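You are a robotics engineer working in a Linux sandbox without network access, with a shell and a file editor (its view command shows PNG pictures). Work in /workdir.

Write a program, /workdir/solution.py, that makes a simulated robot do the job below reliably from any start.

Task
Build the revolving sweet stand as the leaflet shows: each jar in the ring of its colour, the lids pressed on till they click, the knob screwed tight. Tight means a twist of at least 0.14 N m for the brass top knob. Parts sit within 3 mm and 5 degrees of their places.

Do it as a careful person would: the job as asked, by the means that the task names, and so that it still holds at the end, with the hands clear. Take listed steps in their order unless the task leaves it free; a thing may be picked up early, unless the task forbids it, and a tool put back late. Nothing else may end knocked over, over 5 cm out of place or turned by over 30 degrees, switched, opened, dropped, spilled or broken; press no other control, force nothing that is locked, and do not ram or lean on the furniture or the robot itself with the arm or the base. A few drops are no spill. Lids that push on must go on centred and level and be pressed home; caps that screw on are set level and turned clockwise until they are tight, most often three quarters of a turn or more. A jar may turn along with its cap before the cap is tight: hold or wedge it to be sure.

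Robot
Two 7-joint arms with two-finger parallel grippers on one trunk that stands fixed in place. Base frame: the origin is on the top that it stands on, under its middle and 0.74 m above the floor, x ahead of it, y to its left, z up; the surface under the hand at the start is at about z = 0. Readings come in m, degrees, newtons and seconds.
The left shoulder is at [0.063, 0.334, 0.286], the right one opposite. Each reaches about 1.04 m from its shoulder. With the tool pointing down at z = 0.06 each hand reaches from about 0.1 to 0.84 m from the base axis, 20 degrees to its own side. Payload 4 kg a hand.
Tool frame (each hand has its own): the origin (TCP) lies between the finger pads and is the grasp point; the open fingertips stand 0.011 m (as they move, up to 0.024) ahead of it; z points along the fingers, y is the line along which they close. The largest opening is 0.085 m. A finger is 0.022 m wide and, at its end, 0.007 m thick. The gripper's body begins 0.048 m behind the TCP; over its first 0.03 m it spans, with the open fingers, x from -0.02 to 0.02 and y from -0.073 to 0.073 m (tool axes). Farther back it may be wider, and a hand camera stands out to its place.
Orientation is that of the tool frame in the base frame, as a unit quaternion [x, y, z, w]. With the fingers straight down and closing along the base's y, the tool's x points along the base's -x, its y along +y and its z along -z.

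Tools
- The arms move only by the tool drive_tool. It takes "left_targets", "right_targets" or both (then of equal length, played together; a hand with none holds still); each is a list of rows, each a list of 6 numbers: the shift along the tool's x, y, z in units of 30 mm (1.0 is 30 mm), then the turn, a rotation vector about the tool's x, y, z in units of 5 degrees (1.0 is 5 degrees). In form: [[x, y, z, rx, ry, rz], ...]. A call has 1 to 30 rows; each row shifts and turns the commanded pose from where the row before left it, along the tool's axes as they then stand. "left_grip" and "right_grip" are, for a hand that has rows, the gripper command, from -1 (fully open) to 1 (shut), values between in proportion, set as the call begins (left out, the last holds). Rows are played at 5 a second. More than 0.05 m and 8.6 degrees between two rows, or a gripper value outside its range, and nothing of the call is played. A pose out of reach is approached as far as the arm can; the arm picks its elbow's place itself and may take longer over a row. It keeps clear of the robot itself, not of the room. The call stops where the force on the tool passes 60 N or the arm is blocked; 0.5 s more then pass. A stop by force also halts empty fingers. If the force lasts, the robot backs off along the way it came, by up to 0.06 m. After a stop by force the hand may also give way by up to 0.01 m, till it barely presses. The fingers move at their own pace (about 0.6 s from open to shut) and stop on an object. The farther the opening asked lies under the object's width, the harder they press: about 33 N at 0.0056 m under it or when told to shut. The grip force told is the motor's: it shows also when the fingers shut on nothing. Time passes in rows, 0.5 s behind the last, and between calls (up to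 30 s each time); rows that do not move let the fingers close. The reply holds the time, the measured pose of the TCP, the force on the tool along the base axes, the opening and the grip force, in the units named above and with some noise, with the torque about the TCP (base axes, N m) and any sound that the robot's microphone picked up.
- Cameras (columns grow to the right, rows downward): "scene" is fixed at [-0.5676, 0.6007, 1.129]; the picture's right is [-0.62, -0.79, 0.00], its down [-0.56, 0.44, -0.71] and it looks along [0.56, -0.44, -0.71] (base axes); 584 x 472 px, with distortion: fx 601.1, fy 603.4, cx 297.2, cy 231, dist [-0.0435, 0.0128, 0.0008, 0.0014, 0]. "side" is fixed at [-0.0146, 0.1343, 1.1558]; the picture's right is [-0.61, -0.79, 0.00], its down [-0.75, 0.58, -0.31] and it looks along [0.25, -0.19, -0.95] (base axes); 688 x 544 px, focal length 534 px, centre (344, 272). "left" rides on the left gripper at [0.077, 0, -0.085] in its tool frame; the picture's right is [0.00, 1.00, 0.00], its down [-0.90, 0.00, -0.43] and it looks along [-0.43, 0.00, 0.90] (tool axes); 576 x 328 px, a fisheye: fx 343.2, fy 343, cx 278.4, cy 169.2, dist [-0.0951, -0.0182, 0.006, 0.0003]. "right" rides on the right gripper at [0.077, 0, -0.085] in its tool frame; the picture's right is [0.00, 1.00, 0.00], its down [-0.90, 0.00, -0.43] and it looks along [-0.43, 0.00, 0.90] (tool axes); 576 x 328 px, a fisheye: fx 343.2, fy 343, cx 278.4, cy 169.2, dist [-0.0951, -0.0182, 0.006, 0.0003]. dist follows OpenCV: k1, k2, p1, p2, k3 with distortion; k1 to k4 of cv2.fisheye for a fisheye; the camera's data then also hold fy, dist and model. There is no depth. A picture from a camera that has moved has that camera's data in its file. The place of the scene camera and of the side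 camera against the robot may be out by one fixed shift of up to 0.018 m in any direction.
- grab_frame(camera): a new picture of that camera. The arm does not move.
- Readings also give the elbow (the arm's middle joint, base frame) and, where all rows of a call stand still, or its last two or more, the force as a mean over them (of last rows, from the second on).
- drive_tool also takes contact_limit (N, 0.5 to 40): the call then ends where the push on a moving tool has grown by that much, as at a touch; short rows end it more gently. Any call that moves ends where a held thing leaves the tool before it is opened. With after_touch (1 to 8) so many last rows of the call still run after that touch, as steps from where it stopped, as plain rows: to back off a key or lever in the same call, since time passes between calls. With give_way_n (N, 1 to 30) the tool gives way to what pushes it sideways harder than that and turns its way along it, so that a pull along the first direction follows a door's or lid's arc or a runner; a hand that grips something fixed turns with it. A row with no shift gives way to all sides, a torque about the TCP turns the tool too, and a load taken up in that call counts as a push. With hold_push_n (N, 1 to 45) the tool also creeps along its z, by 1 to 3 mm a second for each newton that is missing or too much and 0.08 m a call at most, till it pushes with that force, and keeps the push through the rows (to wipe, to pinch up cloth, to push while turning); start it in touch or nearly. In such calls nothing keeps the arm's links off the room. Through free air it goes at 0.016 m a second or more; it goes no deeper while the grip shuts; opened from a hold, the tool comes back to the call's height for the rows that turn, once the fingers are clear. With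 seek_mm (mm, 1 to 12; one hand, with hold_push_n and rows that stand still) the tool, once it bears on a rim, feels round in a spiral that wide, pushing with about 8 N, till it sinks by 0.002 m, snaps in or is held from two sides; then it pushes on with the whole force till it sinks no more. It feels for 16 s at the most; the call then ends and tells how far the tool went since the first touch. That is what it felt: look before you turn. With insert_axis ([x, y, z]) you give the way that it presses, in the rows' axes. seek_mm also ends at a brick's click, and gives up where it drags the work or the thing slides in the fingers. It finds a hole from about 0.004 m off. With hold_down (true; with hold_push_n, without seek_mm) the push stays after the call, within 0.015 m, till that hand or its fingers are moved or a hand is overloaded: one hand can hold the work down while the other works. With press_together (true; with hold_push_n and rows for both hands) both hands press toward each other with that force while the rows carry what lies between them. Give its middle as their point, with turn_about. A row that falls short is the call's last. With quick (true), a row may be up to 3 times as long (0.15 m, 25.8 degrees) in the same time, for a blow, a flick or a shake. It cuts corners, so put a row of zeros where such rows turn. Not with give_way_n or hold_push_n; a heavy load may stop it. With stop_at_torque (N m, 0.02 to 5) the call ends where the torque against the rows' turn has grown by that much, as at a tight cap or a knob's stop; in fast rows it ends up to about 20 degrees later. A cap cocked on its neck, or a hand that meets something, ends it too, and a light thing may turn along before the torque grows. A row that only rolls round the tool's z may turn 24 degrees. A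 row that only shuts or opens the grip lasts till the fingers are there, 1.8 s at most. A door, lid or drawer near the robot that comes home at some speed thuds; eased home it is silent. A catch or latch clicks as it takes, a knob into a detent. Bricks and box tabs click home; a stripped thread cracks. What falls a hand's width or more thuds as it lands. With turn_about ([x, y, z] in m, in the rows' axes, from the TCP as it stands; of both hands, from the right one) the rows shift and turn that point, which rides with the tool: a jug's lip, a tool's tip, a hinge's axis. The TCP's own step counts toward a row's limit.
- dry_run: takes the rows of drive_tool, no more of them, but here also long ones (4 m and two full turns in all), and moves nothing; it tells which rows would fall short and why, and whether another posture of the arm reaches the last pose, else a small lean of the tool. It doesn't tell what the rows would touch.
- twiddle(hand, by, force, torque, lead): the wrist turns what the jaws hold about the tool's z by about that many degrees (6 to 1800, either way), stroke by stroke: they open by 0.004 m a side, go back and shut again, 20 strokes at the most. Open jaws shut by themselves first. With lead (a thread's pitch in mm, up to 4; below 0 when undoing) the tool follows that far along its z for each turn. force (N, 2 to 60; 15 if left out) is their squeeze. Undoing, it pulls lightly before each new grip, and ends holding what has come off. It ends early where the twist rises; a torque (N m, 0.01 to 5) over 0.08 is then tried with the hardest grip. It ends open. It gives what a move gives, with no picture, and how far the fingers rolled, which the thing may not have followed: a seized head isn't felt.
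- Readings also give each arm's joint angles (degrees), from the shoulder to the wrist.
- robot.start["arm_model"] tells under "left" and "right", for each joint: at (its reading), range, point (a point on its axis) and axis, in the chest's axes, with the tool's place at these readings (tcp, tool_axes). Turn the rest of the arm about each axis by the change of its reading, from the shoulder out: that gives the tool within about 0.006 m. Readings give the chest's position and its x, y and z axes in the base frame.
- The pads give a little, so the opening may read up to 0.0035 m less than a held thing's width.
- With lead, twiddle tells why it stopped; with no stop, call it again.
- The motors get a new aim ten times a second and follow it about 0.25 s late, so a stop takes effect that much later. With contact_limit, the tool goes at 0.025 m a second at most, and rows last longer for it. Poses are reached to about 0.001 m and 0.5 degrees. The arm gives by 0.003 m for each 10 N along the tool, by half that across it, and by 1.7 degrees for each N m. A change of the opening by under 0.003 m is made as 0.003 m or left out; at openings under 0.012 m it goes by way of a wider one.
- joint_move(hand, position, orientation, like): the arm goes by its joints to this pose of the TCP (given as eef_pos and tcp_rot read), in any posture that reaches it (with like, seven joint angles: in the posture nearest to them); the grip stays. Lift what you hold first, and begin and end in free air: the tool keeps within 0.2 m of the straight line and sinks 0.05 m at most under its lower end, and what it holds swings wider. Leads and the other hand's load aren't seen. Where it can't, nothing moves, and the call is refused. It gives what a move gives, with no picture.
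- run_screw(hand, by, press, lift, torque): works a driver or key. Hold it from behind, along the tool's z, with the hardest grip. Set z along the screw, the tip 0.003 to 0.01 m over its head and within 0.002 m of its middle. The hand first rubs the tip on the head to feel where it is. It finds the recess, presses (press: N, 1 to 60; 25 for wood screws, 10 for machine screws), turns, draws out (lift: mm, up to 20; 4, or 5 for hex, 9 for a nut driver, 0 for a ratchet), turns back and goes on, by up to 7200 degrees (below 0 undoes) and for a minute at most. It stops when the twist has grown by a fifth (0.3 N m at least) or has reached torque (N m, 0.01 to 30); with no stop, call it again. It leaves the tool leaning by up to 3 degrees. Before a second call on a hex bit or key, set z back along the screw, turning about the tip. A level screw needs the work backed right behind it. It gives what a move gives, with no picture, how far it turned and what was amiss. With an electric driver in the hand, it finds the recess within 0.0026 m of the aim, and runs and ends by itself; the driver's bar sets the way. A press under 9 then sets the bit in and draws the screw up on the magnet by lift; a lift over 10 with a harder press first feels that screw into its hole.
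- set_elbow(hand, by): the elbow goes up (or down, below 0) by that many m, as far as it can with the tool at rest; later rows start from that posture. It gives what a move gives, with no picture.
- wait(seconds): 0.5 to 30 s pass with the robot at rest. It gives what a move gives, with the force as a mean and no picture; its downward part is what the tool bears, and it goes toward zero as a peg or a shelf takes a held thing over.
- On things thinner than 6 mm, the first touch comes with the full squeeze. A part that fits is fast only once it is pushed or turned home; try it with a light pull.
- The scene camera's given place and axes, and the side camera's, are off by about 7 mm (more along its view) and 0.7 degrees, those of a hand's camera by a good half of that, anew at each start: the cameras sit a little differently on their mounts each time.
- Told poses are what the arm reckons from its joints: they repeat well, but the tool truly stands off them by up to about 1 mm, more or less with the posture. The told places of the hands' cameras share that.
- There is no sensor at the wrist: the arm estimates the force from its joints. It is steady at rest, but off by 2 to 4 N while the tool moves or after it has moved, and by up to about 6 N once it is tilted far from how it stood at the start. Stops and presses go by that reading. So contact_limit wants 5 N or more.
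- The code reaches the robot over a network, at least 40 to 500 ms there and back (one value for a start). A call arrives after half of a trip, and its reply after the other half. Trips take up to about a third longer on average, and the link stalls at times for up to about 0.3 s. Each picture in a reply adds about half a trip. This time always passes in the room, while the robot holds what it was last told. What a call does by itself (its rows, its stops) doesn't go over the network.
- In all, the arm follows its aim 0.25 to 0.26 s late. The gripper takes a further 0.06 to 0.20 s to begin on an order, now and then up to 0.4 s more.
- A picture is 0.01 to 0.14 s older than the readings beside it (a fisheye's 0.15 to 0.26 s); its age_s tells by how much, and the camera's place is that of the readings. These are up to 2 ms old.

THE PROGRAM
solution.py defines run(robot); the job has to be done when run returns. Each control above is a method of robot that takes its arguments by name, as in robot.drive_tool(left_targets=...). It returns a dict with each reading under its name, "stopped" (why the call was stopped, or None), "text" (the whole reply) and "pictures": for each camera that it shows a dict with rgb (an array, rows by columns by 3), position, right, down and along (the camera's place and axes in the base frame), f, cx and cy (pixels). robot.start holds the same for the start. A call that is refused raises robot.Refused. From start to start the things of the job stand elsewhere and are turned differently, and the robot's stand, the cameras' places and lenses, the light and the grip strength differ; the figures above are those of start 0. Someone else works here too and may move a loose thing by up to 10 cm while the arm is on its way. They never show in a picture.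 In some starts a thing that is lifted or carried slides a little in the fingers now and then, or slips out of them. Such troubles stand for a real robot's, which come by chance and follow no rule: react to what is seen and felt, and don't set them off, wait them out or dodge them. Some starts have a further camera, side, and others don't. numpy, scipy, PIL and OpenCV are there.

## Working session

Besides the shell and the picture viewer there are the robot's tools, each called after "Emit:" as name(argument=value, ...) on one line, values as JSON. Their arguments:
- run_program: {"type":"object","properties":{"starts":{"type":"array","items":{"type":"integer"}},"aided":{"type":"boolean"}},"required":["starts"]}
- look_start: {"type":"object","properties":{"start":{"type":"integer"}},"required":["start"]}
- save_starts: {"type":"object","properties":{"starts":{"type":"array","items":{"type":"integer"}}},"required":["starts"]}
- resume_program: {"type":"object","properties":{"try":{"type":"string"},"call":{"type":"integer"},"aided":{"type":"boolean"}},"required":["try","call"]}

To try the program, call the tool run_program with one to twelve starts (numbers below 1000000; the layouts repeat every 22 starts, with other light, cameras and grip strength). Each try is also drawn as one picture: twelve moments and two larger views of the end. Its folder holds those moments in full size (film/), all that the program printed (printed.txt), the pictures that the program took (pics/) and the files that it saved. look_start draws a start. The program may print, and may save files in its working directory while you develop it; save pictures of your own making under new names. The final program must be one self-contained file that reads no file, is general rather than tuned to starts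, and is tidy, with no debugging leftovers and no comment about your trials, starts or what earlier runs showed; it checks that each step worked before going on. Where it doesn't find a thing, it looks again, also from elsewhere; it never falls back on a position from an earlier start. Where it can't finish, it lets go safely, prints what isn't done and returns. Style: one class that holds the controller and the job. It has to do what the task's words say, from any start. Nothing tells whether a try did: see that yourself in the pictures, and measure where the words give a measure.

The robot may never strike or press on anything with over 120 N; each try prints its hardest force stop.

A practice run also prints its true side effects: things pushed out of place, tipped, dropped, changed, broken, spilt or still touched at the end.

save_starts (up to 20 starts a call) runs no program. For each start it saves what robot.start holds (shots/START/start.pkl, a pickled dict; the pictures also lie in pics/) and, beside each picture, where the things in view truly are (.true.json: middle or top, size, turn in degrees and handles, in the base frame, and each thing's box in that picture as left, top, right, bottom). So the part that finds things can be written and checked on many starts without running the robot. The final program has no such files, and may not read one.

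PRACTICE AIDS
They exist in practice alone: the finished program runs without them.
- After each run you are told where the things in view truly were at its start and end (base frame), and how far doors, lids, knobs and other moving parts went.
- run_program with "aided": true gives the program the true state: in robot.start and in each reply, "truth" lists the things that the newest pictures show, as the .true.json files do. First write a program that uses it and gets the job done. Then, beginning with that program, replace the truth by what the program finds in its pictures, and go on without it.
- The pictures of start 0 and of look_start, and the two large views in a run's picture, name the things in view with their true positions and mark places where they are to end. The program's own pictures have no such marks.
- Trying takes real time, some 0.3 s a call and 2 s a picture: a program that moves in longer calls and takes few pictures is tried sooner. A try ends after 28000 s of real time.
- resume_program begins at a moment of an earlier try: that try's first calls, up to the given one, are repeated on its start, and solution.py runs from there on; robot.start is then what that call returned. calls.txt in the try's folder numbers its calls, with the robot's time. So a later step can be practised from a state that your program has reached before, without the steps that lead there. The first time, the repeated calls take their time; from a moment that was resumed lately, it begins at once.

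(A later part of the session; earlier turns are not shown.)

```bash
cd /workdir; cat src/d_see.py
```

```text
# ---------------------------------------------------------------- pictures

def ramp(values, *stops):
    """Rises from 0 to 1 between the first two stops, and falls again between the next two."""
    return np.interp(values, stops, (0, 1, 1, 0)[:len(stops)]).astype(np.float32)


def blur(image, sigma):
    return cv2.GaussianBlur(image, (0, 0), sigma)


def project(view, points):
    """Pixels of points in a fisheye picture."""
    x, y, z = np.moveaxis(np.float32(points - view.eye) @ np.float32(view.axes), -1, 0)
    aside = np.sqrt(x * x + y * y) + 1e-9
    angle = np.arctan2(aside, z)
    scale = angle / aside * np.polyval(view.lens, np.minimum(angle, 1.2) ** 2)
    return np.stack([x * scale * view.focus[0] + view.middle[0], y * scale * view.focus[1] + view.middle[1]], -1)


def sample(image, pixels):
    """An image's values at a table of pixels; nothing outside the picture."""
    return cv2.remap(image, np.float32(pixels), None, cv2.INTER_LINEAR)


def told_mount(picture, tcp, tool):
    """A hand camera's place and axes in its tool's frame, as they are told."""
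    axes = Rotation.from_matrix(np.array([picture["right"], picture["down"], picture["along"]]).T).as_matrix()
    return tool.T @ (picture["position"] - tcp), tool.T @ axes


def make_view(hand, picture, tcp, tool, opening, machine):
    """A picture with the pose of the hand that took it, and with the robot's own body as cylinders."""
    return Record(hand=hand, rgb=np.float32(picture["rgb"]), tcp=tcp, tool=tool, opening=opening, machine=machine,
                  focus=(float(picture["f"]), float(picture["fy"])), middle=(float(picture["cx"]), float(picture["cy"])),
                  lens=np.float32([*picture["dist"][::-1], 1]))


def aim(view, mount):
    """Places a view's camera on its mount, and finds the pixels that are clear of the robot."""
    view.eye, view.axes = view.tcp + view.tool @ mount[0], view.tool @ mount[1]
    view.clear = np.ones(view.rgb.shape[:2], np.float32)
    balls, cube = hand_balls(view.opening), list(itertools.product((-1, 1), repeat=3))
    for side, (first, last) in itertools.product((-1, 1), ((0, 8), (4, 16), (12, 20))):
        piece = balls[first:last][balls[first:last, 1] * side > 0]
        paint(view, view.tcp + (piece[:, None, :3] + 0.9 * piece[:, None, 3:] * cube).reshape(-1, 3) @ view.tool.T)
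    view.clear = blank([view], view.machine)[0].clear


def table_colour(view):
    """The colour of the bare table in a view from high above it."""
    x, y = np.meshgrid(np.arange(0.08, 0.6, 0.01), np.arange(-0.38, 0.38, 0.01))
    colours = sample(view.rgb, project(view, np.dstack([x, y, 0 * x]))).reshape(-1, 3)
    colours = colours[colours.min(1) > 0]
    colours = colours[colours.min(1) >= np.percentile(colours.min(1), 45)]
    colour = np.median(colours[colours.max(1) <= max(250, np.percentile(colours.max(1), 15))], axis=0)
    return colour / colour.mean()


def edge_field(rgb):
    """Edges as the cosine and sine of twice their normal's angle, about 1 long whatever their contrast."""
    smooth = blur(np.sqrt(rgb), 0.7)
    dx, dy = (cv2.Scharr(smooth, cv2.CV_32F, i, 1 - i) / 32 for i in (1, 0))
    xx, yy, xy = (dx * dx).sum(2), (dy * dy).sum(2), (dx * dy).sum(2)
    grain = np.percentile(np.append((xx + yy)[rgb[..., 0] > 0], 0), 40)
    return np.float32(np.dstack([xx - yy, 2 * xy]) / (2 * blur(xx + yy, 2.5) + 8 * grain + 2e-4)[..., None])


def develop(view, white):
    """Adds to a view its tints, each from 0 to 1, and its edges with their directions."""
    rgb = view.rgb / (1 + (white - 1) * (1 - ramp(view.rgb.min(2), 215, 250))[..., None])
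    hue, saturation, value = cv2.split(cv2.cvtColor(blur(np.float32(rgb), 0.6), cv2.COLOR_RGB2HSV))
    hue, plain = (hue + 90) % 360 - 90, value[(saturation < 0.15) & (value > 0.5 * np.percentile(value, 90))]
    value = value / (np.median(plain) if plain.size else 200)
    red = ramp(hue, -20, -10, 6, 12) * ramp(saturation, 0.22, 0.4) * ramp(value, 0.15, 0.3)
    view.tints = {"red": red,
                  "green": ramp(hue, 85, 100, 140, 155) * ramp(saturation, 0.2, 0.35) * ramp(value, 0.1, 0.2),
                  "yellow": ramp(hue, 31, 37, 65, 80) * ramp(saturation, 0.12, 0.35) * ramp(value, 0.15, 0.3),
                  "brown": ramp(hue, -4, 4, 25, 31) * ramp(saturation, 0.1, 0.2) * ramp(-value, -0.75, -0.58) * (1 - red),
                  "wood": ramp(hue, 12, 19, 31, 36) * ramp(saturation, 0.15, 0.27) * ramp(value, 0.3, 0.45),
                  "pale": ramp(-saturation, -0.24, -0.14) * ramp(value, 0.4, 0.6)}
    view.edges = edge_field(view.rgb)
    view.tints["edge"] = np.minimum(np.linalg.norm(view.edges, axis=2) * 1.5, 1)


def paint(view, points):
    """Marks what lies within the outline of a cloud of points as not clear."""
    if (unit(points - view.eye) @ view.axes[:, 2]).min() > 0.1:
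        cv2.fillConvexPoly(view.clear, cv2.convexHull(np.int32(project(view, points).round())), 0)


def blank(views, cylinders, margin=0.003):
    """Copies of views in which these cylinders are blanked out."""
    views = [Record(**{**vars(view), "clear": view.clear.copy()}) for view in views]
    around = level(np.arange(16) * np.pi / 8)
    for x, y, radius, low, high in cylinders:
        points = np.vstack([(radius + margin) * around + (x, y, z) for z in (low, high)])
        for view in views:
            paint(view, points)
    return views


# ---------------------------------------------------------------- finding things

def top_view(views, xs, ys, tint, height):
    """A tint on a level plane, summed over the views that see each place, and the sum of their weights."""
    x, y = np.meshgrid(xs, ys)
    points, total, weights = np.dstack([x, y, np.full(x.shape, height)]), 0, 0
    for view in views:
        pixels, rays = project(view, points), view.eye - points
        weight = sample(view.clear, pixels) * np.float32(rays[..., 2] ** 2 / (rays * rays).sum(2))
        values = edge_field(sample(view.rgb, pixels)) if tint == "rim" else sample(view.tints[tint], pixels)[..., None]
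        total, weights = total + weight[..., None] * values, weights + weight
    return total, weights


def mark_shares(mark, step, total, weights):
    """For each place of a top view, the share of a mark round it that shows the tint. A rim has to run round it."""
    x, y = np.meshgrid(*[np.arange(-int(mark.radii[1] / step) - 1, int(mark.radii[1] / step) + 2)] * 2)
    radius, angle = np.hypot(x, y) - np.array(mark.radii)[:, None, None] / step, 2 * np.arctan2(y, x)
    kernel = ramp(radius[0], -0.5, 0.5) * ramp(-radius[1], -0.5, 0.5)
    kernel /= kernel.sum()
    factors = (np.cos(angle), np.sin(angle)) if mark.tint == "rim" else (1,)
    total = sum(cv2.filter2D(total[..., i], -1, kernel * factor) for i, factor in enumerate(factors))
    return (total + 0.01 + 0.05 * (mark.weight < 0)) / (cv2.filter2D(weights, -1, kernel) + 0.1)


def spot(views, marks, bounds, step, yaws=(0.0,), base=0.0, count=1):
    """The places within bounds (x from, x to, y from, y to) that best fit a list of marks, with their scores."""
    rim = max(np.hypot(*mark.offset) + mark.radii[1] for mark in marks)
    xs, ys = (np.arange(low - rim, high + rim, step) for low, high in (bounds[:2], bounds[2:]))
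    planes, maps = {}, {}
    for mark in marks:
        if (plane := (mark.tint, mark.height)) not in planes:
            planes[plane] = top_view(views, xs, ys, mark.tint, base + mark.height)
        if plane + mark.radii not in maps:
            maps[plane + mark.radii] = mark_shares(mark, step, *planes[plane])
    best, turns = np.zeros((2, len(ys), len(xs)), np.float32)
    for yaw in yaws:
        score = 1
        for mark in marks:
            share = maps[(mark.tint, mark.height) + mark.radii]
            shift = np.round(mark.offset @ level(yaw + np.array([0, np.pi / 2]))[:, :2] / step).astype(int)
            share = np.roll(share, -shift[::-1], (0, 1))
            score = score * (np.maximum(share if mark.weight > 0 else 1 - share, 0.02) ** abs(mark.weight))
        best, turns = np.maximum(best, score), np.where(score > best, yaw, turns)
    best = best ** (1 / sum(abs(mark.weight) for mark in marks))
    best *= np.outer((ys >= bounds[2]) & (ys <= bounds[3]), (xs >= bounds[0]) & (xs <= bounds[1]))
    found = []
    for _ in range(count):
        row, column = np.unravel_index(best.argmax(), best.shape)
        found.append(Record(at=np.array([xs[column], ys[row], base]), yaw=float(turns[row, column]),
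                            score=float(best[row, column])))
        best[np.hypot(xs - xs[column], ys[:, None] - ys[row]) < 0.035] = 0
    return found


def hidden(eye, points, cylinders):
    """Which points lie in or behind one of the cylinders."""
    rays, cylinders = (eye - points)[:, None], np.reshape(cylinders, (-1, 5))
    apart = points[:, None, :2] - cylinders[:, :2]
    shares = np.sort(np.clip((cylinders[:, 3:] - points[:, None, 2:]) / (rays[..., 2:] + 1e-9), 0, 1), axis=2)
    nearest = -(apart * rays[..., :2]).sum(2) / ((rays[..., :2] ** 2).sum(2) + 1e-12)
    nearest = np.clip(nearest, shares[..., 0], shares[..., 1])
    inside = np.linalg.norm(apart + nearest[..., None] * rays[..., :2], axis=2) < cylinders[:, 2]
    return (inside & (shares[..., 1] > shares[..., 0])).any(1)


def contour(view, profile, centre, outline):
    """Points and directions along the rims and the two flanks of an upright round body, or along its outline only."""
    rims = [(radius, angle, height) for radius, height in profile
            for angle in np.linspace(0, 2 * np.pi, int(20 + 900 * radius), endpoint=False)]
    radii, angles, heights = np.array(rims).T
    points, directions = centre + radii[:, None] * level(angles) + heights[:, None] * UP, level(angles + np.pi / 2)
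    if outline:
        index = cv2.convexHull(project(view, points), returnPoints=False)[:, 0]
        points, directions = points[index], directions[index]
    ray = view.eye - centre
    for (radius, low), (next_radius, high) in zip(profile, profile[1:]):
        if radius == next_radius and (count := int((high - low) * np.hypot(*unit(ray)[:2]) / 0.003)):
            angles = np.arctan2(ray[1], ray[0]) + np.array([-1, 1]) * np.arccos(min(radius / np.hypot(*ray[:2]), 1))
            heights = low + (np.arange(count) + 0.5) / count * (high - low)
            points = np.vstack([points, *(centre + radius * level(angles)[:, None] + heights[:, None] * UP)])
            directions = np.vstack([directions, np.tile(UP, (2 * count, 1))])
    return points, directions


def edge_fit(view, points, directions, moved):
    """How well a view's edges run along lines, summed over the lines' points, for each moved copy of them."""
    dx, dy = unit(project(view, points + 0.001 * directions) - project(view, points)).T
    edges = sample(view.edges, project(view, moved))
    return edges[..., 0] @ (dy * dy - dx * dx) - edges[..., 1] @ (2 * dx * dy)


def climb(measure, spans, step):
    """The changes within spans at which measure is highest, found on ever finer grids, and that measure."""
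    best, spans = np.zeros(len(spans)), np.array(spans, float)
    counts = np.clip(np.ceil(spans / step), 3, 12 if np.count_nonzero(spans) > 2 else 40).astype(int) * (spans > 0)
    for _ in range(3):
        steps = [np.linspace(-span, span, 2 * count + 1) for span, count in zip(spans, counts)]
        changes = best + np.stack(np.meshgrid(*steps), -1).reshape(-1, len(spans))
        scores = np.concatenate([measure(some) for some in np.array_split(changes, 1 + len(changes) // 800)])
        best, spans, counts = changes[scores.argmax()], spans / np.maximum(counts, 1), np.minimum(counts, 3)
    return best, scores.max()


def round_bodies(thing):
    """The profiles of which a thing is made, each with its place."""
    return [(profile, thing.at + aside * level(thing.yaw + angle)) for profile, aside, angle in PROFILES[thing.kind]]


def cores(things):
    """Cylinders that lie just inside things."""
    return [(*at[:2], min(radius, next_radius) - 0.0007, at[2] + low + 0.0005, at[2] + high - 0.0005)
            for thing in things for profile, at in round_bodies(thing)
            for (radius, low), (next_radius, high) in zip(profile, profile[1:]) if high > low + 0.001]


def straight_edges(corners, spacing):
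    """Points and directions along a chain of corners."""
    lines = [line(a, b, int(np.linalg.norm(b - a) / spacing))[:-1] for a, b in zip(corners, corners[1:])]
    return np.vstack(lines), np.vstack([0 * points + unit(points[-1] - points[0]) for points in lines])


def visible_edges(view, thing, cylinders):
    """Points and directions along the edges of a thing that a view shows, and their share of all that face it."""
    pieces = [contour(view, profile, at, thing.kind in ("foot", "knob", "jar")) for profile, at in round_bodies(thing)]
    if thing.kind in CORNERS:
        turn = Rotation.from_rotvec(thing.yaw * UP)
        pieces.append(straight_edges(thing.at + turn.apply(CORNERS[thing.kind]), 0.005))
    points, directions = (np.vstack(arrays) for arrays in zip(*pieces))
    facing = ~hidden(view.eye, points, cores([thing]))
    shown = facing & (sample(view.clear, project(view, points[None]))[0] > 0.99) & ~hidden(view.eye, points, cylinders)
    return points[shown], directions[shown], shown.sum() / max(facing.sum(), 1)


def settle(views, thing, cylinders, reach, turn=0.0, ways=np.eye(3)[:2]):
    """A copy of a thing, shifted along some ways and turned to where its edges fit the views best.

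    Its fit tells how well they do, from 0 to about 1, and its share how much of them the best view shows.
    """
    edges = [(view, *visible_edges(view, thing, cylinders)) for view in views]
    share = max(share for *_, share in edges)
    edges = [edge[:3] for edge in edges if len(edge[1]) >= 8]
    if not edges:
        return Record(**{**vars(thing), "fit": 0.0, "share": 0.0})

    def measure(changes):
        total, angle = 0, changes[:, -1, None, None] / RING_CIRCLE
        for view, points, directions in edges:
            moved = points + changes[:, None, :-1] @ ways
            if turn:
                arms = (points - thing.at) * [1, 1, 0]
                moved += (np.cos(angle) - 1) * arms + np.sin(angle) * np.cross(UP, arms)
            total = total + edge_fit(view, points, directions, moved)
        return total

    step = min(1.3 * np.linalg.norm(points - view.eye, axis=1).mean() / view.focus[0] for view, points, _ in edges)
    change, total = climb(measure, [reach] * len(ways) + [turn * RING_CIRCLE], step)
    seen = sum(len(points) for _, points, _ in edges)
    return Record(**{**vars(thing), "at": thing.at + change[:-1] @ ways, "yaw": thing.yaw + change[-1] / RING_CIRCLE,
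                     "fit": total / seen, "share": share})


def pad_edges(view, side):
    """Points and directions along the outline of a finger's pad."""
    inner, tip = side * view.opening / 2, fingertip(view.opening) - 0.0007
    outer = inner + side * 0.0072
    corners = np.array([(0.0105, outer, tip - 0.015), (0.0105, outer, tip), (0.0105, inner, tip),
                        (-0.0105, inner, tip), (-0.0105, inner, tip - 0.02)])
    return straight_edges(view.tcp + corners @ view.tool.T, 0.0008)


def calibrate(views, mounts, told, things, reach):
    """Finds how the cameras sit on their mounts, from the pads nearby and from things that several views show."""
    rays = []  # the view, the direction in its camera's axes, the point, the thing's number and the likely error
    for view in views:
        for side in (-1, 1):
            points, directions = pad_edges(view, side)
            shift, _ = climb(lambda shifts: edge_fit(view, points, directions, points + (shifts @ view.tool.T)[:, None]),
                             (reach, reach, 0), 0.0004)
            middle = points.mean(0)
            rays.append((view, unit(middle + view.tool @ shift - view.eye) @ view.axes, middle, -1, 0.0004))
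        for number, thing in enumerate(things):
            seen = settle([view], thing, cores(other for other in things if other is not thing), reach)
            if seen.fit > 0.3 and seen.share > 0.6:
                rise = UP * (0.08 if thing.kind == "sign" else 0.01)
                rays.append((view, unit(seen.at + rise - view.eye) @ view.axes, thing.at + rise, number, 0.001))

    def mounted(guess):
        return {hand: (told[hand][0] + 0.005 * error[:3], told[hand][1] @ Rotation.from_rotvec(0.008 * error[3:]).as_matrix())
                for hand, error in zip(HANDS, guess[:12].reshape(2, 6))}

    def misses(guess):
        trial, shifts = mounted(guess), np.pad(0.01 * guess[12:].reshape(-1, 2), ((0, 1), (0, 1)))
        return np.concatenate([0.7 * guess] + [
            np.cross(trial[view.hand][1] @ ray, (point + shifts[number] - view.tcp) @ view.tool - trial[view.hand][0]) / error
            for view, ray, point, number, error in rays])

    guess = least_squares(misses, np.zeros(12 + 2 * len(things)), loss="soft_l1", max_nfev=25).x
    mounts.update(mounted(guess))
    for thing, shift in zip(things, 0.01 * guess[12:].reshape(-1, 2)):
        thing.at = thing.at + np.append(shift, 0)
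    for view in views:
        aim(view, mounts[view.hand])


def mark(tint, height, radius, weight=1, hole=-1, offset=(0, 0)):
    """A level disc or ring on a thing that shows a tint, or with a weight under 0 doesn't show it."""
    return Record(tint=tint, height=height, radii=(hole, radius), weight=weight, offset=np.array(offset))


def marks_of(kind, colour):
    """The marks by which a kind of thing is known."""
    if kind == "foot":
        return [mark("red", 0.012, 0.064, 2), mark("red", 0.012, 0.072, hole=0.055), mark("pale", 0.012, 0.1, hole=0.084)]
    if kind == "turntable":
        offsets = RING_CIRCLE * level(np.arange(4) * np.pi / 2)[:, :2]
        return ([mark(tint, 0.011, 0.028, offset=offset) for tint, offset in zip(COLOURS, offsets)]
                + [mark("pale", 0.011, 0.028)])
    if kind == "board":
        return ([mark("wood", 0.01, 0.03, offset=(along, 0)) for along in (-0.075, -0.025, 0.025, 0.075)]
                + [mark("wood", 0.01, 0.03, -1, offset=offset) for offset in
                   ((0.135, 0), (-0.135, 0), *itertools.product((-0.06, 0.06), (-0.063, 0.063)))])
    if kind == "leaflet":
        print_on = [("red", -0.151, 0.175, 0.01, 1), ("red", -0.05, 0.174, 0.014, 1), ("pale", -0.05, 0.11, 0.018, -1),
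                    ("pale", -0.1, 0.035, 0.018, -1), ("edge", 0.1, 0.038, 0.02, 1), ("pale", 0.1, 0.038, 0.02, 1),
                    ("pale", 0.15, 0.11, 0.02, 1), ("pale", -0.17, 0.035, 0.018, 1), ("edge", 0.01, 0.035, 0.018, -1)]
        return [mark(tint, height, radius, weight, offset=(0.097 - 0.577 * height, aside))
                for tint, aside, height, radius, weight in print_on]
    if kind == "sign":
        return [mark("red", 0.085, 0.025, 2, 0.008), mark("red", 0.085, 0.04, -1, 0.03), mark("edge", 0.085, 0.02, -1, 0.011),
                mark("edge", 0.085, 0.029, 1, 0.024), mark("pale", 0.085, 0.06, 0.5, 0.04)]
    if kind == "jar":
        return [mark(colour, 0.052, 0.021), mark(colour, 0.012, 0.02), mark(colour, 0.035, 0.045, -1, 0.03),
                mark("edge", 0.052, 0.021), mark("pale", 0.035, 0.06, 1, 0.04)]
    if kind == "lid":
        return [mark("rim", 0.0098, 0.0273, 2, 0.0247), mark("rim", 0.026, 0.0095, 1, 0.005), mark("pale", 0.01, 0.03, 2),
                mark("edge", 0.01, 0.044, -1, 0.034)]
    height, radius, hole = (0.012, 0.013, -1) if kind == "knob" else (0.004, 0.015, 0.006)
    return [mark("yellow", height, radius, 2, hole), mark("yellow", height, 0.028, -2, 0.018),
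            mark("brown", height, 0.05, -1, 0.03)]


def search(views, like, others, bounds, count=3):
    """Things of a kind that the views show within bounds, the likeliest first. Other known things are blanked out."""
    others = [other for other in others if other.kind != "board"]
    nearest = min(np.linalg.norm(view.eye - like.at) for view in views)
    step = 0.002 if bounds[1] - bounds[0] < 0.3 and nearest < 0.5 else 0.004
    yaws = np.arange(0, 2 * np.pi, 3 * DEG) if like.kind in ("turntable", "board", "leaflet") else (0.0,)
    shown, found = blank(views, cores(others), 0.004), []
    for place in spot(shown, marks_of(like.kind, like.colour), bounds, step, yaws, like.at[2], count):
        if place.score > 0.4:
            thing = Record(**{**vars(like), **vars(place)})
            found.append(settle(views, thing, cores(others), 0.006, 4 * DEG * (len(yaws) > 1)))
    return sorted(found, key=lambda thing: -thing.score - 0.3 * thing.fit)
```

```bash
cd /workdir; cat dev/go_full.py dev/devbase.py dev/mk.sh dev/build.sh dev/fake.py
```

```text
    def tt(self, t):
        T = [u for u in self.state['truth'] if u['name'] == t.name]
        if not T: return None
        return min(T, key=lambda u: np.linalg.norm(np.array(u['centre'])-t.at))
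    def sync(self):
        for t in self.things:
            u = self.tt(t)
            if u is None: continue
            at = np.r_[u['centre'][:2], u['centre'][2]-u['size'][2]/2]
            if t.kind == 'lid' and any(o is not t and o.kind == 'lid' and np.linalg.norm(o.at-at) < .02 for o in self.things): continue
            if np.linalg.norm(at-t.at) > .004: print('   MOVED', t.name, t.at, at, 'tilt', u['tilt'])
            t.at, t.yaw = at, u['yaw']*DEG
    def held(self, t, h):
        tcp = self.pose(h)[0]
        T = [u for u in self.state['truth'] if u['name'] == t.name]
        if not T: return None, 0
        u = min(T, key=lambda u: np.linalg.norm(np.array(u['centre'])-tcp))
        return np.r_[u['centre'][:2], u['centre'][2]-u['size'][2]/2], u['tilt']
    def snap(self, h, tag):
        self.call('grab_frame', camera=h); self.log[-1][2]['tag'] = tag
    def plan(self, t, goals, heights, tilts=None):
        part = PARTS[t.kind]; best = []
        for h in HANDS:
            rm = self.room(h, [t]); tl = tilts or part.tilts
            a = ends(self.arms[h], part, t.at[None], tl, rm, min(part.width+.022, .085), True, 2)
            if not len(a.cost): continue
            b = ends(self.arms[h], part, goals, tl, rm, part.width+.01, False, 1)
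            a.cost += .8*abs(a.tilt)
            for p in plan_carries(self.arms[h], part, a, b, heights, rm)[:1]:
                p.hand = h; best.append(p)
        return min(best, key=lambda p: p.cost) if best else None
    def spots(self, t):
        P = np.array([(x, y, 0) for x in np.arange(.2, .6, .03) for y in np.arange(-.4, .4, .03)])
        rm = self.room('left', [t]); g = gaps(P+UP*.008, 0, rm)
        ok = (g > .07) & (np.linalg.norm(P-self.get('foot')[0].at, axis=1) > .18) & np.all([np.linalg.norm((P-a.shoulder)[:, :2], axis=1) > .3 for a in self.arms.values()], 0)
        P = P[ok]; return P[np.argsort(np.linalg.norm(P-t.at, axis=1))[:12:3]]
    def take(self, t, goals, heights, tilts=None):
        part = PARTS[t.kind]
        for attempt in range(4):
            self.sync()
            p = self.plan(t, goals, heights, tilts)
            if p is None:
                print('NO PLAN', t.name); S = self.spots(t)
                q = self.take(t, S, (.11, .2)); self.hover(q, t, S[q.spot]); self.put(q, t, S[q.spot]); continue
            h = p.hand; arm = self.arms[h]
            print('==', self.n, t.name, h, 'tilt', round(p.tilt/DEG), 'head', round(p.heading/DEG), 'turn', round(p.turn/DEG), 'cost', round(float(p.cost), 2))
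            axes = tool_axes(p.heading, p.tilt); above, look = approach(p.tcp, axes)
            path = np.concatenate([line(p.tcp, look, 3), line(look, above, 4)])
            route, _ = follow(arm, p.joints[None], path[None], np.broadcast_to(axes, (1, 7, 3, 3)))
            self.park(HANDS[h == 'left'])
            self.transit(h, route[0, -1])
            self.drive(h, [above, look], axes, **{h+'_grip': 1-2*min(part.width+.022, .085)/.085})
            self.snap(h, 'look '+t.name)
            old = t.at; self.sync()
            if np.linalg.norm(old-t.at) > .004: self.drive(h, above); continue
            self.drive(h, p.tcp, axes, .08)
            self.grip(h, 0); self.show(h, 'gripped')
            self.snap(h, 'gripped '+t.name)
            p.tcps, p.ax = carry_path(arm, p.tcp, p.end, np.array(p.height), np.array(p.heading), np.array(p.turn), np.array(p.tilt))
            self.drive(h, p.tcps[:5], p.ax[:5], .12); self.show(h, 'lifted')
            if self.opening(h) < part.width-.006 or self.state['stopped']:
                print('LOST at lift'); self.grip(h, .06); self.drive(h, at_height(self.pose(h)[0], .23)); self.snap(h, 'lost'); continue
            return p
        raise Trouble('take')
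    def hover(self, p, t, goal):
        h = p.hand; part = PARTS[t.kind]
        self.drive(h, p.tcps[5:21], p.ax[5:21]); p.axes = p.ax[20]
        if self.opening(h) < part.width-.006 or self.state['stopped']:
            self.show(h, 'LOST on way'); self.grip(h, .06); self.snap(h, 'lost'); t.at = self.held(t, h)[0]; raise Trouble('lost')
        self.snap(h, 'hover '+t.name)
        p.offset = part.hold*UP-p.axes@grip_point(part, p.tilt)
        at, tilt = self.held(t, h)
        if at is not None:
            slip = self.pose(h)[0]-at-p.offset; print('   in hand', slip*1000, 'tilt', tilt)
            p.offset = p.offset+slip*(np.abs(slip) > .0012)
    def down(self, p, t, at, speed=.03, **kw):
        s = self.drive(p.hand, at+p.offset, p.axes, speed, **kw); self.tell(p, t, 'down %.3f' % at[2]); return s
    def tell(self, p, t, tag):
        self.show(p.hand, tag+' z %.4f' % self.z(p)+' true %s %s' % self.held(t, p.hand))
    def z(self, p): return (self.pose(p.hand)[0]-p.offset)[2]
    def seek(self, p, t, force=10):
        self.play(p.hand, np.zeros((3, 6)), hold_push_n=force, seek_mm=5, insert_axis=(p.axes.T@-UP).tolist()); self.aims[p.hand] = self.pose(p.hand); self.tell(p, t, 'seek')
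        return self.pose(p.hand)[0]-p.offset
    def release(self, p, t, goal):
        h = p.hand; self.grip(h, PARTS[t.kind].width+.012)
        self.drive(h, at_height(self.aims[h][0], max(.24, p.height)), None, .15)
        t.at = goal; self.snap(h, 'after '+t.name); self.sync(); u = self.tt(t); print('   END', t.name, t.at, u and u['tilt'])
    def put(self, p, t, goal):
        self.down(p, t, goal+.012*UP, .12); self.down(p, t, goal-.004*UP, contact_limit=6); self.release(p, t, goal)
    def err(self):
        a = self.rng.uniform(0, 6.28); e = level(a)*self.off; print('   offset', e*1000); return e
    def thread(self, t):
        F = self.get('foot')[0]; seat = SEATS[t.kind]
        p = self.take(t, (F.at+UP*(seat+.004))[None], (.2,)); self.hover(p, t, None); F.at = np.r_[self.tt(F)['centre'][:2], 0]
        xy = F.at+self.err()
        for k in range(4):
            if not self.down(p, t, xy+UP*.155, contact_limit=6): break
            xy = self.seek(p, t)*[1, 1, 0]
        else: raise Trouble('no thread')
        self.down(p, t, xy+UP*(seat+.015), .08); self.down(p, t, xy+UP*(seat-.003), contact_limit=6)
        self.release(p, t, F.at+UP*seat)
    def screw(self, t):
        F = self.get('foot')[0]
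        p = self.take(t, (F.at+UP*.171)[None], (.2,), (0,)); self.hover(p, t, None); F.at = np.r_[self.tt(F)['centre'][:2], 0]; h = p.hand
        xy = F.at+self.err()
        self.down(p, t, xy+UP*.165, contact_limit=6)
        if self.z(p) > .1805 and self.off > .0018: self.seek(p, t)
        for k in range(6):
            y = self.tt(t)['yaw'], self.tt(F)['yaw']
            r = self.call('twiddle', hand=h, by=360, force=15, torque=.2, lead=1.25); self.aims[h] = self.pose(h)
            self.tell(p, t, 'twiddle'); print('   yaws', y, self.tt(t)['yaw'], self.tt(F)['yaw'], r['stopped'])
            if r['stopped'] or 'twist' in r['text']: break
        self.grip(h, 0)
        for k in range(2):
            self.play(h, [[0]*6]*3+[[0, 0, 0, 0, 0, .6]]*10, hold_push_n=15, stop_at_torque=.2); self.aims[h] = self.pose(h)
            self.tell(p, t, 'final'); print('   yaws', self.tt(t)['yaw'], self.tt(F)['yaw'])
        self.release(p, t, F.at+UP*.17)
    def ring(self, colour):
        T = self.get('turntable')[0]; u = self.tt(T)
        if u: T.at[:2], T.yaw = u['centre'][:2], u['yaw']*DEG
        return T.at+RING_CIRCLE*level(T.yaw+np.pi/4+COLOURS.index(colour)*np.pi/2)+UP*RING_FLOOR
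    def jar(self, t):
        p = self.take(t, self.ring(t.colour)[None], (.135, .21)); self.hover(p, t, None)
        goal = self.ring(t.colour)+self.err()
        self.down(p, t, goal+UP*.02, .1); self.down(p, t, goal-UP*.004, contact_limit=6)
        if self.z(p) > goal[2]+.003:
            goal[:2] = self.seek(p, t)[:2]; self.down(p, t, goal-UP*.004, contact_limit=6)
        self.release(p, t, goal)
    def lid(self, t, j):
        p = self.take(t, (j.at+UP*.075)[None], (.16, .21)); self.hover(p, t, None); h = p.hand
        j.at = self.held(j, h)[0]; goal = j.at+UP*.075+self.err()
        self.down(p, t, goal+UP*.015, .1); self.down(p, t, goal-UP*.004, contact_limit=6)
        if self.off > .0018 and self.z(p) > goal[2]+.005: self.seek(p, t)
        for f in (15, 25, 40):
            self.play(h, np.zeros((4, 6)), hold_push_n=f); self.aims[h] = self.pose(h); self.tell(p, t, 'press %d' % f)
            if 'click' in self.state['text']: break
        self.release(p, t, goal)
    def go(self):
        self.n = 0
        T0 = list(self.state['truth'])
        key = int(self.state['left_eef_pos'][0]*1e4); self.rng = np.random.default_rng(key)
        self.off = OFFS.get(key, 0)*1e-3; print('OFFSET', self.off)
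        reach = np.vstack([placed(hand_balls(.085), *self.pose(h)) for h in HANDS]+[link_balls(forward(self.arms[h], self.joints(h))[0]) for h in HANDS])
        self.solids = [np.array([[-1, 0, 0, max(.68, reach[:, 0].max()+.08)]]), np.array([[0, -1, 0, max(.44, reach[:, 1].max()+.08)]]),
                       np.array([[0, 1, 0, max(.44, -reach[:, 1].min()+.08)]]), np.array([[0, 0, 1, -min(.27, reach[:, 2].min()-.03)]])]
        for h in sorted(HANDS, key=lambda h: abs(self.pose(h)[0][1])):
            s = np.sign(self.joints(h)[6])
            for q in ([10, 0, 0, 70, 0, 105, 90*s], [25, 0, 0, 65, 0, 105, 0], PARKED/DEG):
                self.transit(h, np.array(q)*DEG); self.snap(h, 'survey')
        for c in ('scene', 'side'):
            if c in self.robot.start['pictures']: self.snap(c, 'survey')
        T = self.state['truth']; T = T+[u for u in T0 if 'lid' not in u['name'] and u['name'] not in [v['name'] for v in T]]
        self.load(T); print(len(self.things), 'things')
        lids = self.get('lid'); jars = self.get('jar')
        jobs = [(self.thread, self.get(k)[0]) for k in ('washer', 'turntable', 'sign')]+[(self.screw, self.get('knob')[0])]+[(self.jar, j) for j in jars]+[(self.lid, l, j) for l, j in zip(lids, jars)]
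        for f, *a in jobs:
            for k in range(2):
                try: f(*a); break
                except Trouble as e:
                    print('TROUBLE', e)
                    if 'lost' not in str(e): return
                    for h in HANDS: self.drive(h, at_height(self.aims[h][0], max(.25, self.aims[h][0][2])))
        for h in HANDS: self.park(h); self.snap(h, 'final')

OFFS = {5399: 0, 3763: 1, 5911: 2, 4932: 3, 4515: 1.5, 4415: 0, 3693: 2.5, 3966: 1, 4418: 0, 4098: 4, 3688: 2, 4430: 0}


import pickle, time
np.set_printoptions(precision=4, suppress=True, linewidth=200)
class Dev(SweetStand):
    def note(self, *w): print(*w)
    def call(self, control, **a):
        t0, c0 = time.time(), self.state['clock']
        r = super().call(control, **a)
        r['real'] = time.time()-t0; r['sim'] = self.state['clock']-c0; r['t0'] = t0
        self.n = getattr(self, 'n', 0) + 1
        self.log.append((control, a, dict(self.state)|dict(r)))
        return r
    def show(self, h, tag):
        s = self.state
        print(self.n, tag, 't', s['clock'], 'tcp', s[h+'_eef_pos'], 'F', s[h+'_force'], 'M', s[h+'_wrist_torque'], 'op', s[h+'_opening'], s[h+'_finger_force'], 'stop', (s['stopped'] or '')[:70], [l for l in s['text'].split('\n') if not l.startswith(('left', 'right', 'chest', 'clock', 'stopped'))])
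    def truth(self, cams=('side',)):
        T = []
        for c in cams:
            r = self.call('grab_frame', camera=c)
            T += r.get('truth', [])
        return T
    def tr(self, name, cams=('side',)):
        T = [t for t in self.truth(cams) if any(n in t['name'] for n in name.split())]
        for t in T: print('   truth', t['name'], t['centre'], t['foot_top_z'], 'yaw', t['yaw'], 'tilt', t['tilt'])
        return T
    def load(self, T):
        seen = set()
        for t in T:
            n = t['name']; at = np.r_[t['centre'][:2], t['foot_top_z'][0]]; yaw = t['yaw']*DEG
            if (n, tuple(at)) in seen: continue
            seen.add((n, tuple(at)))
            if 'leaflet' in n: leaf = (np.r_[at[:2], 0], yaw-np.pi/2); continue
            if 'board' in n: continue
            k = n.split()[-1]; self.things.append(Record(kind=k, at=at, yaw=yaw, colour=n.split()[0], name=n))
            if k == 'washer':
                d = level(yaw+np.pi/2)
                self.fixtures += [(*(at+d*u)[:2], .04, 0, .01) for u in np.linspace(0, .15, 5)]+[(*(at+d*.15)[:2], .005, 0, .045)]
        n = level(np.round(leaf[1]/(np.pi/2))*np.pi/2)
        self.solids = [leaflet_faces(*leaf), np.array([[*n, -(leaf[0]@n)+.11]])]
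    def get(self, k): return [t for t in self.things if t.kind == k]
    def plan(self, t, goal, heights, tilts=None):
        part = PARTS[t.kind]; best = []
        for h in HANDS:
            rm = self.room(h, [t]); tl = tilts or part.tilts
            a = ends(self.arms[h], part, t.at[None], tl, rm, min(part.width+.022, .085), True, 2)
            b = ends(self.arms[h], part, goal[None], tl, rm, part.width+.01, False, 1)
            a.cost += .6*abs(a.tilt)
            for p in plan_carries(self.arms[h], part, a, b, heights, rm)[:1]:
                p.hand = h; best.append(p)
        return min(best, key=lambda p: p.cost)
    def fetch(self, t, goal, heights, tilts=None):
        p = self.plan(t, goal, heights, tilts); h = p.hand; arm = self.arms[h]; part = PARTS[t.kind]
        print('==', t.kind, h, 'tilt', round(p.tilt/DEG), 'head', round(p.heading/DEG), 'turn', round(p.turn/DEG), 'cost', round(float(p.cost), 2))
        axes = tool_axes(p.heading, p.tilt); above, look = approach(p.tcp, axes)
        path = np.concatenate([line(p.tcp, look, 3), line(look, above, 4)])
        route, _ = follow(arm, p.joints[None], path[None], np.broadcast_to(axes, (1, 7, 3, 3)))
        self.park(HANDS[h == 'left'])
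        self.transit(h, route[0, -1])
        self.grip(h, min(part.width+.022, .085))
        self.drive(h, [above, look], axes); print('  err', (self.pose(h)[0]-look)*1000, (self.joints(h)-route[0, 2])/DEG)
        self.call('grab_frame', camera=h)
        self.drive(h, p.tcp, axes, .06); print('  err', (self.pose(h)[0]-p.tcp)*1000)
        self.show(h, 'at')
        self.grip(h, 0); self.show(h, 'gripped')
        tcps, ax = carry_path(arm, p.tcp, p.end, np.array(p.height), np.array(p.heading), np.array(p.turn), np.array(p.tilt))
        self.drive(h, tcps[:5], ax[:5], .1); self.show(h, 'lifted')
        self.call('grab_frame', camera=h)
        self.drive(h, tcps[5:21], ax[5:21]); print('  err', (self.pose(h)[0]-tcps[20])*1000, (self.joints(h)-p.route[20])/DEG)
        self.show(h, 'hover')
        self.tr(t.kind+' foot', (h,))
        p.axes = ax[20]; p.hover = tcps[20]
        return p
    def lower(self, p, heights, **kw):
        h = p.hand
        for z in heights:
            s = self.drive(h, p.end+z*UP, p.axes, .03, **kw); self.show(h, 'down %.3f' % z)
            if s: return s
    def leave(self, p, t, goal):
        h = p.hand
        self.grip(h, PARTS[t.kind].width+.012); self.show(h, 'opened')
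        self.drive(h, at_height(self.pose(h)[0], max(.23, p.hover[2])), None, .1); self.show(h, 'left')
        t.at = goal
        self.tr(t.kind+' foot', (h, 'side'))
@@GO@@

def run(robot):
    d = Dev(robot); t0 = time.time(); d.log = [('start', {}, dict(robot.start))]
    try: d.go()
    finally:
        for c in sorted({l[0] for l in d.log[1:]}):
            L = [l[2] for l in d.log if l[0] == c]; print(c, len(L), 'real %.0f sim %.0f' % (sum(l['real'] for l in L), sum(l['sim'] for l in L)))
        print('real', time.time()-t0, 'from', time.strftime('%H:%M:%S', time.gmtime(t0))); pickle.dump(d.log, open('log.pkl', 'wb'))
#!/bin/bash
# usage: mk.sh file-with-go-method
cd /workdir; python3 - "$1" <<'PY'
import sys
open('/tmp/dev_tail.py','w').write(open('dev/devbase.py').read().replace('@@GO@@',open(sys.argv[1]).read()))
PY
dev/build.sh /tmp/dev_tail.py
#!/bin/bash
# usage: build.sh [extra files appended]
cd /workdir; cat src/[a-y]_*.py "$@" > solution.py; python3 -c "import ast;ast.parse(open('solution.py').read())"
"""A purely kinematic stand-in robot, to shake out coding errors and time the planner."""
import sys,pickle,resource,copy;sys.path.insert(0,'/workdir');sys.path.insert(0,'/workdir/dev')
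import solution as S;from solution import *;from truth import truth
class Fake:
    class Refused(Exception):pass
    def __init__(s,n):
        s.start=pickle.load(open(f'/workdir/shots/{n}/start.pkl','rb'));s.T=truth(n);s.start['truth']=s.T;s.st=dict(s.start)
        s.arms={h:make_arm(s.start['arm_model'][h],np.array(s.start['chest position'])) for h in HANDS};s.q={h:np.array(s.st[h+'_joint angles'])*DEG for h in HANDS};s.hold={h:None for h in HANDS}
    def rep(s,dt):
        s.st['clock']+=dt
        for h in HANDS:
            _,_,t,a=forward(s.arms[h],s.q[h]);s.st.update({h+'_eef_pos':t.round(4).tolist(),h+'_tcp_rot':Rotation.from_matrix(a).as_quat().tolist(),h+'_joint angles':(s.q[h]/DEG).tolist()})
            if s.hold[h]: u,o=s.hold[h];u['centre']=(t+a@o).tolist()
        return dict(s.st,text='',pictures={},truth=copy.deepcopy(s.T))
    def joint_move(s,hand,position,orientation,like):
        dt=.8+abs(np.array(like)-s.q[hand]/DEG).max()/20;s.q[hand]=np.array(like)*DEG;return s.rep(dt)
    def twiddle(s,**k): return s.rep(10)
    def grab_frame(s,camera): return dict(stopped=None,text='',truth=copy.deepcopy(s.T),pictures={camera:s.start['pictures'][camera]})
    def drive_tool(s,**k):
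        h='left' if 'left_targets' in k else 'right';_,_,t,a=forward(s.arms[h],s.q[h]);P=[];A=[]
        rows=np.array(k[h+'_targets']);assert len(rows)<=30 and np.linalg.norm(rows[:,:3],axis=1).max()<5/3 and np.linalg.norm(rows[:,3:],axis=1).max()<1.72
        if h+'_grip' in k:
            o=.085*(1-k[h+'_grip'])/2;s.hold[h]=None
            if o<.005:
                u=min(s.T,key=lambda u:np.linalg.norm(u['centre']-t)+('foot' in u['name'] or 'board' in u['name']));o=PARTS[u['name'].split()[-1]].width;s.hold[h]=(u,a.T@(u['centre']-t))
            s.st[h+'_opening']=o
        for r in rows: t=t+a@r[:3]*.03;a=a@Rotation.from_rotvec(r[3:]*5*DEG).as_matrix();P+=[t]*2;A+=[a]*2
        s.q[h]=follow(s.arms[h],s.q[h][None],np.array(P)[None],np.array(A)[None])[0][0,-1]
        return s.rep(.6+.2*len(rows))
if __name__=='__main__':
    import os;os.chdir('/tmp');f=Fake(int(sys.argv[1]));S.run(f);print('clock',f.st['clock'],'MB',resource.getrusage(0).ru_maxrss/1e3)
```

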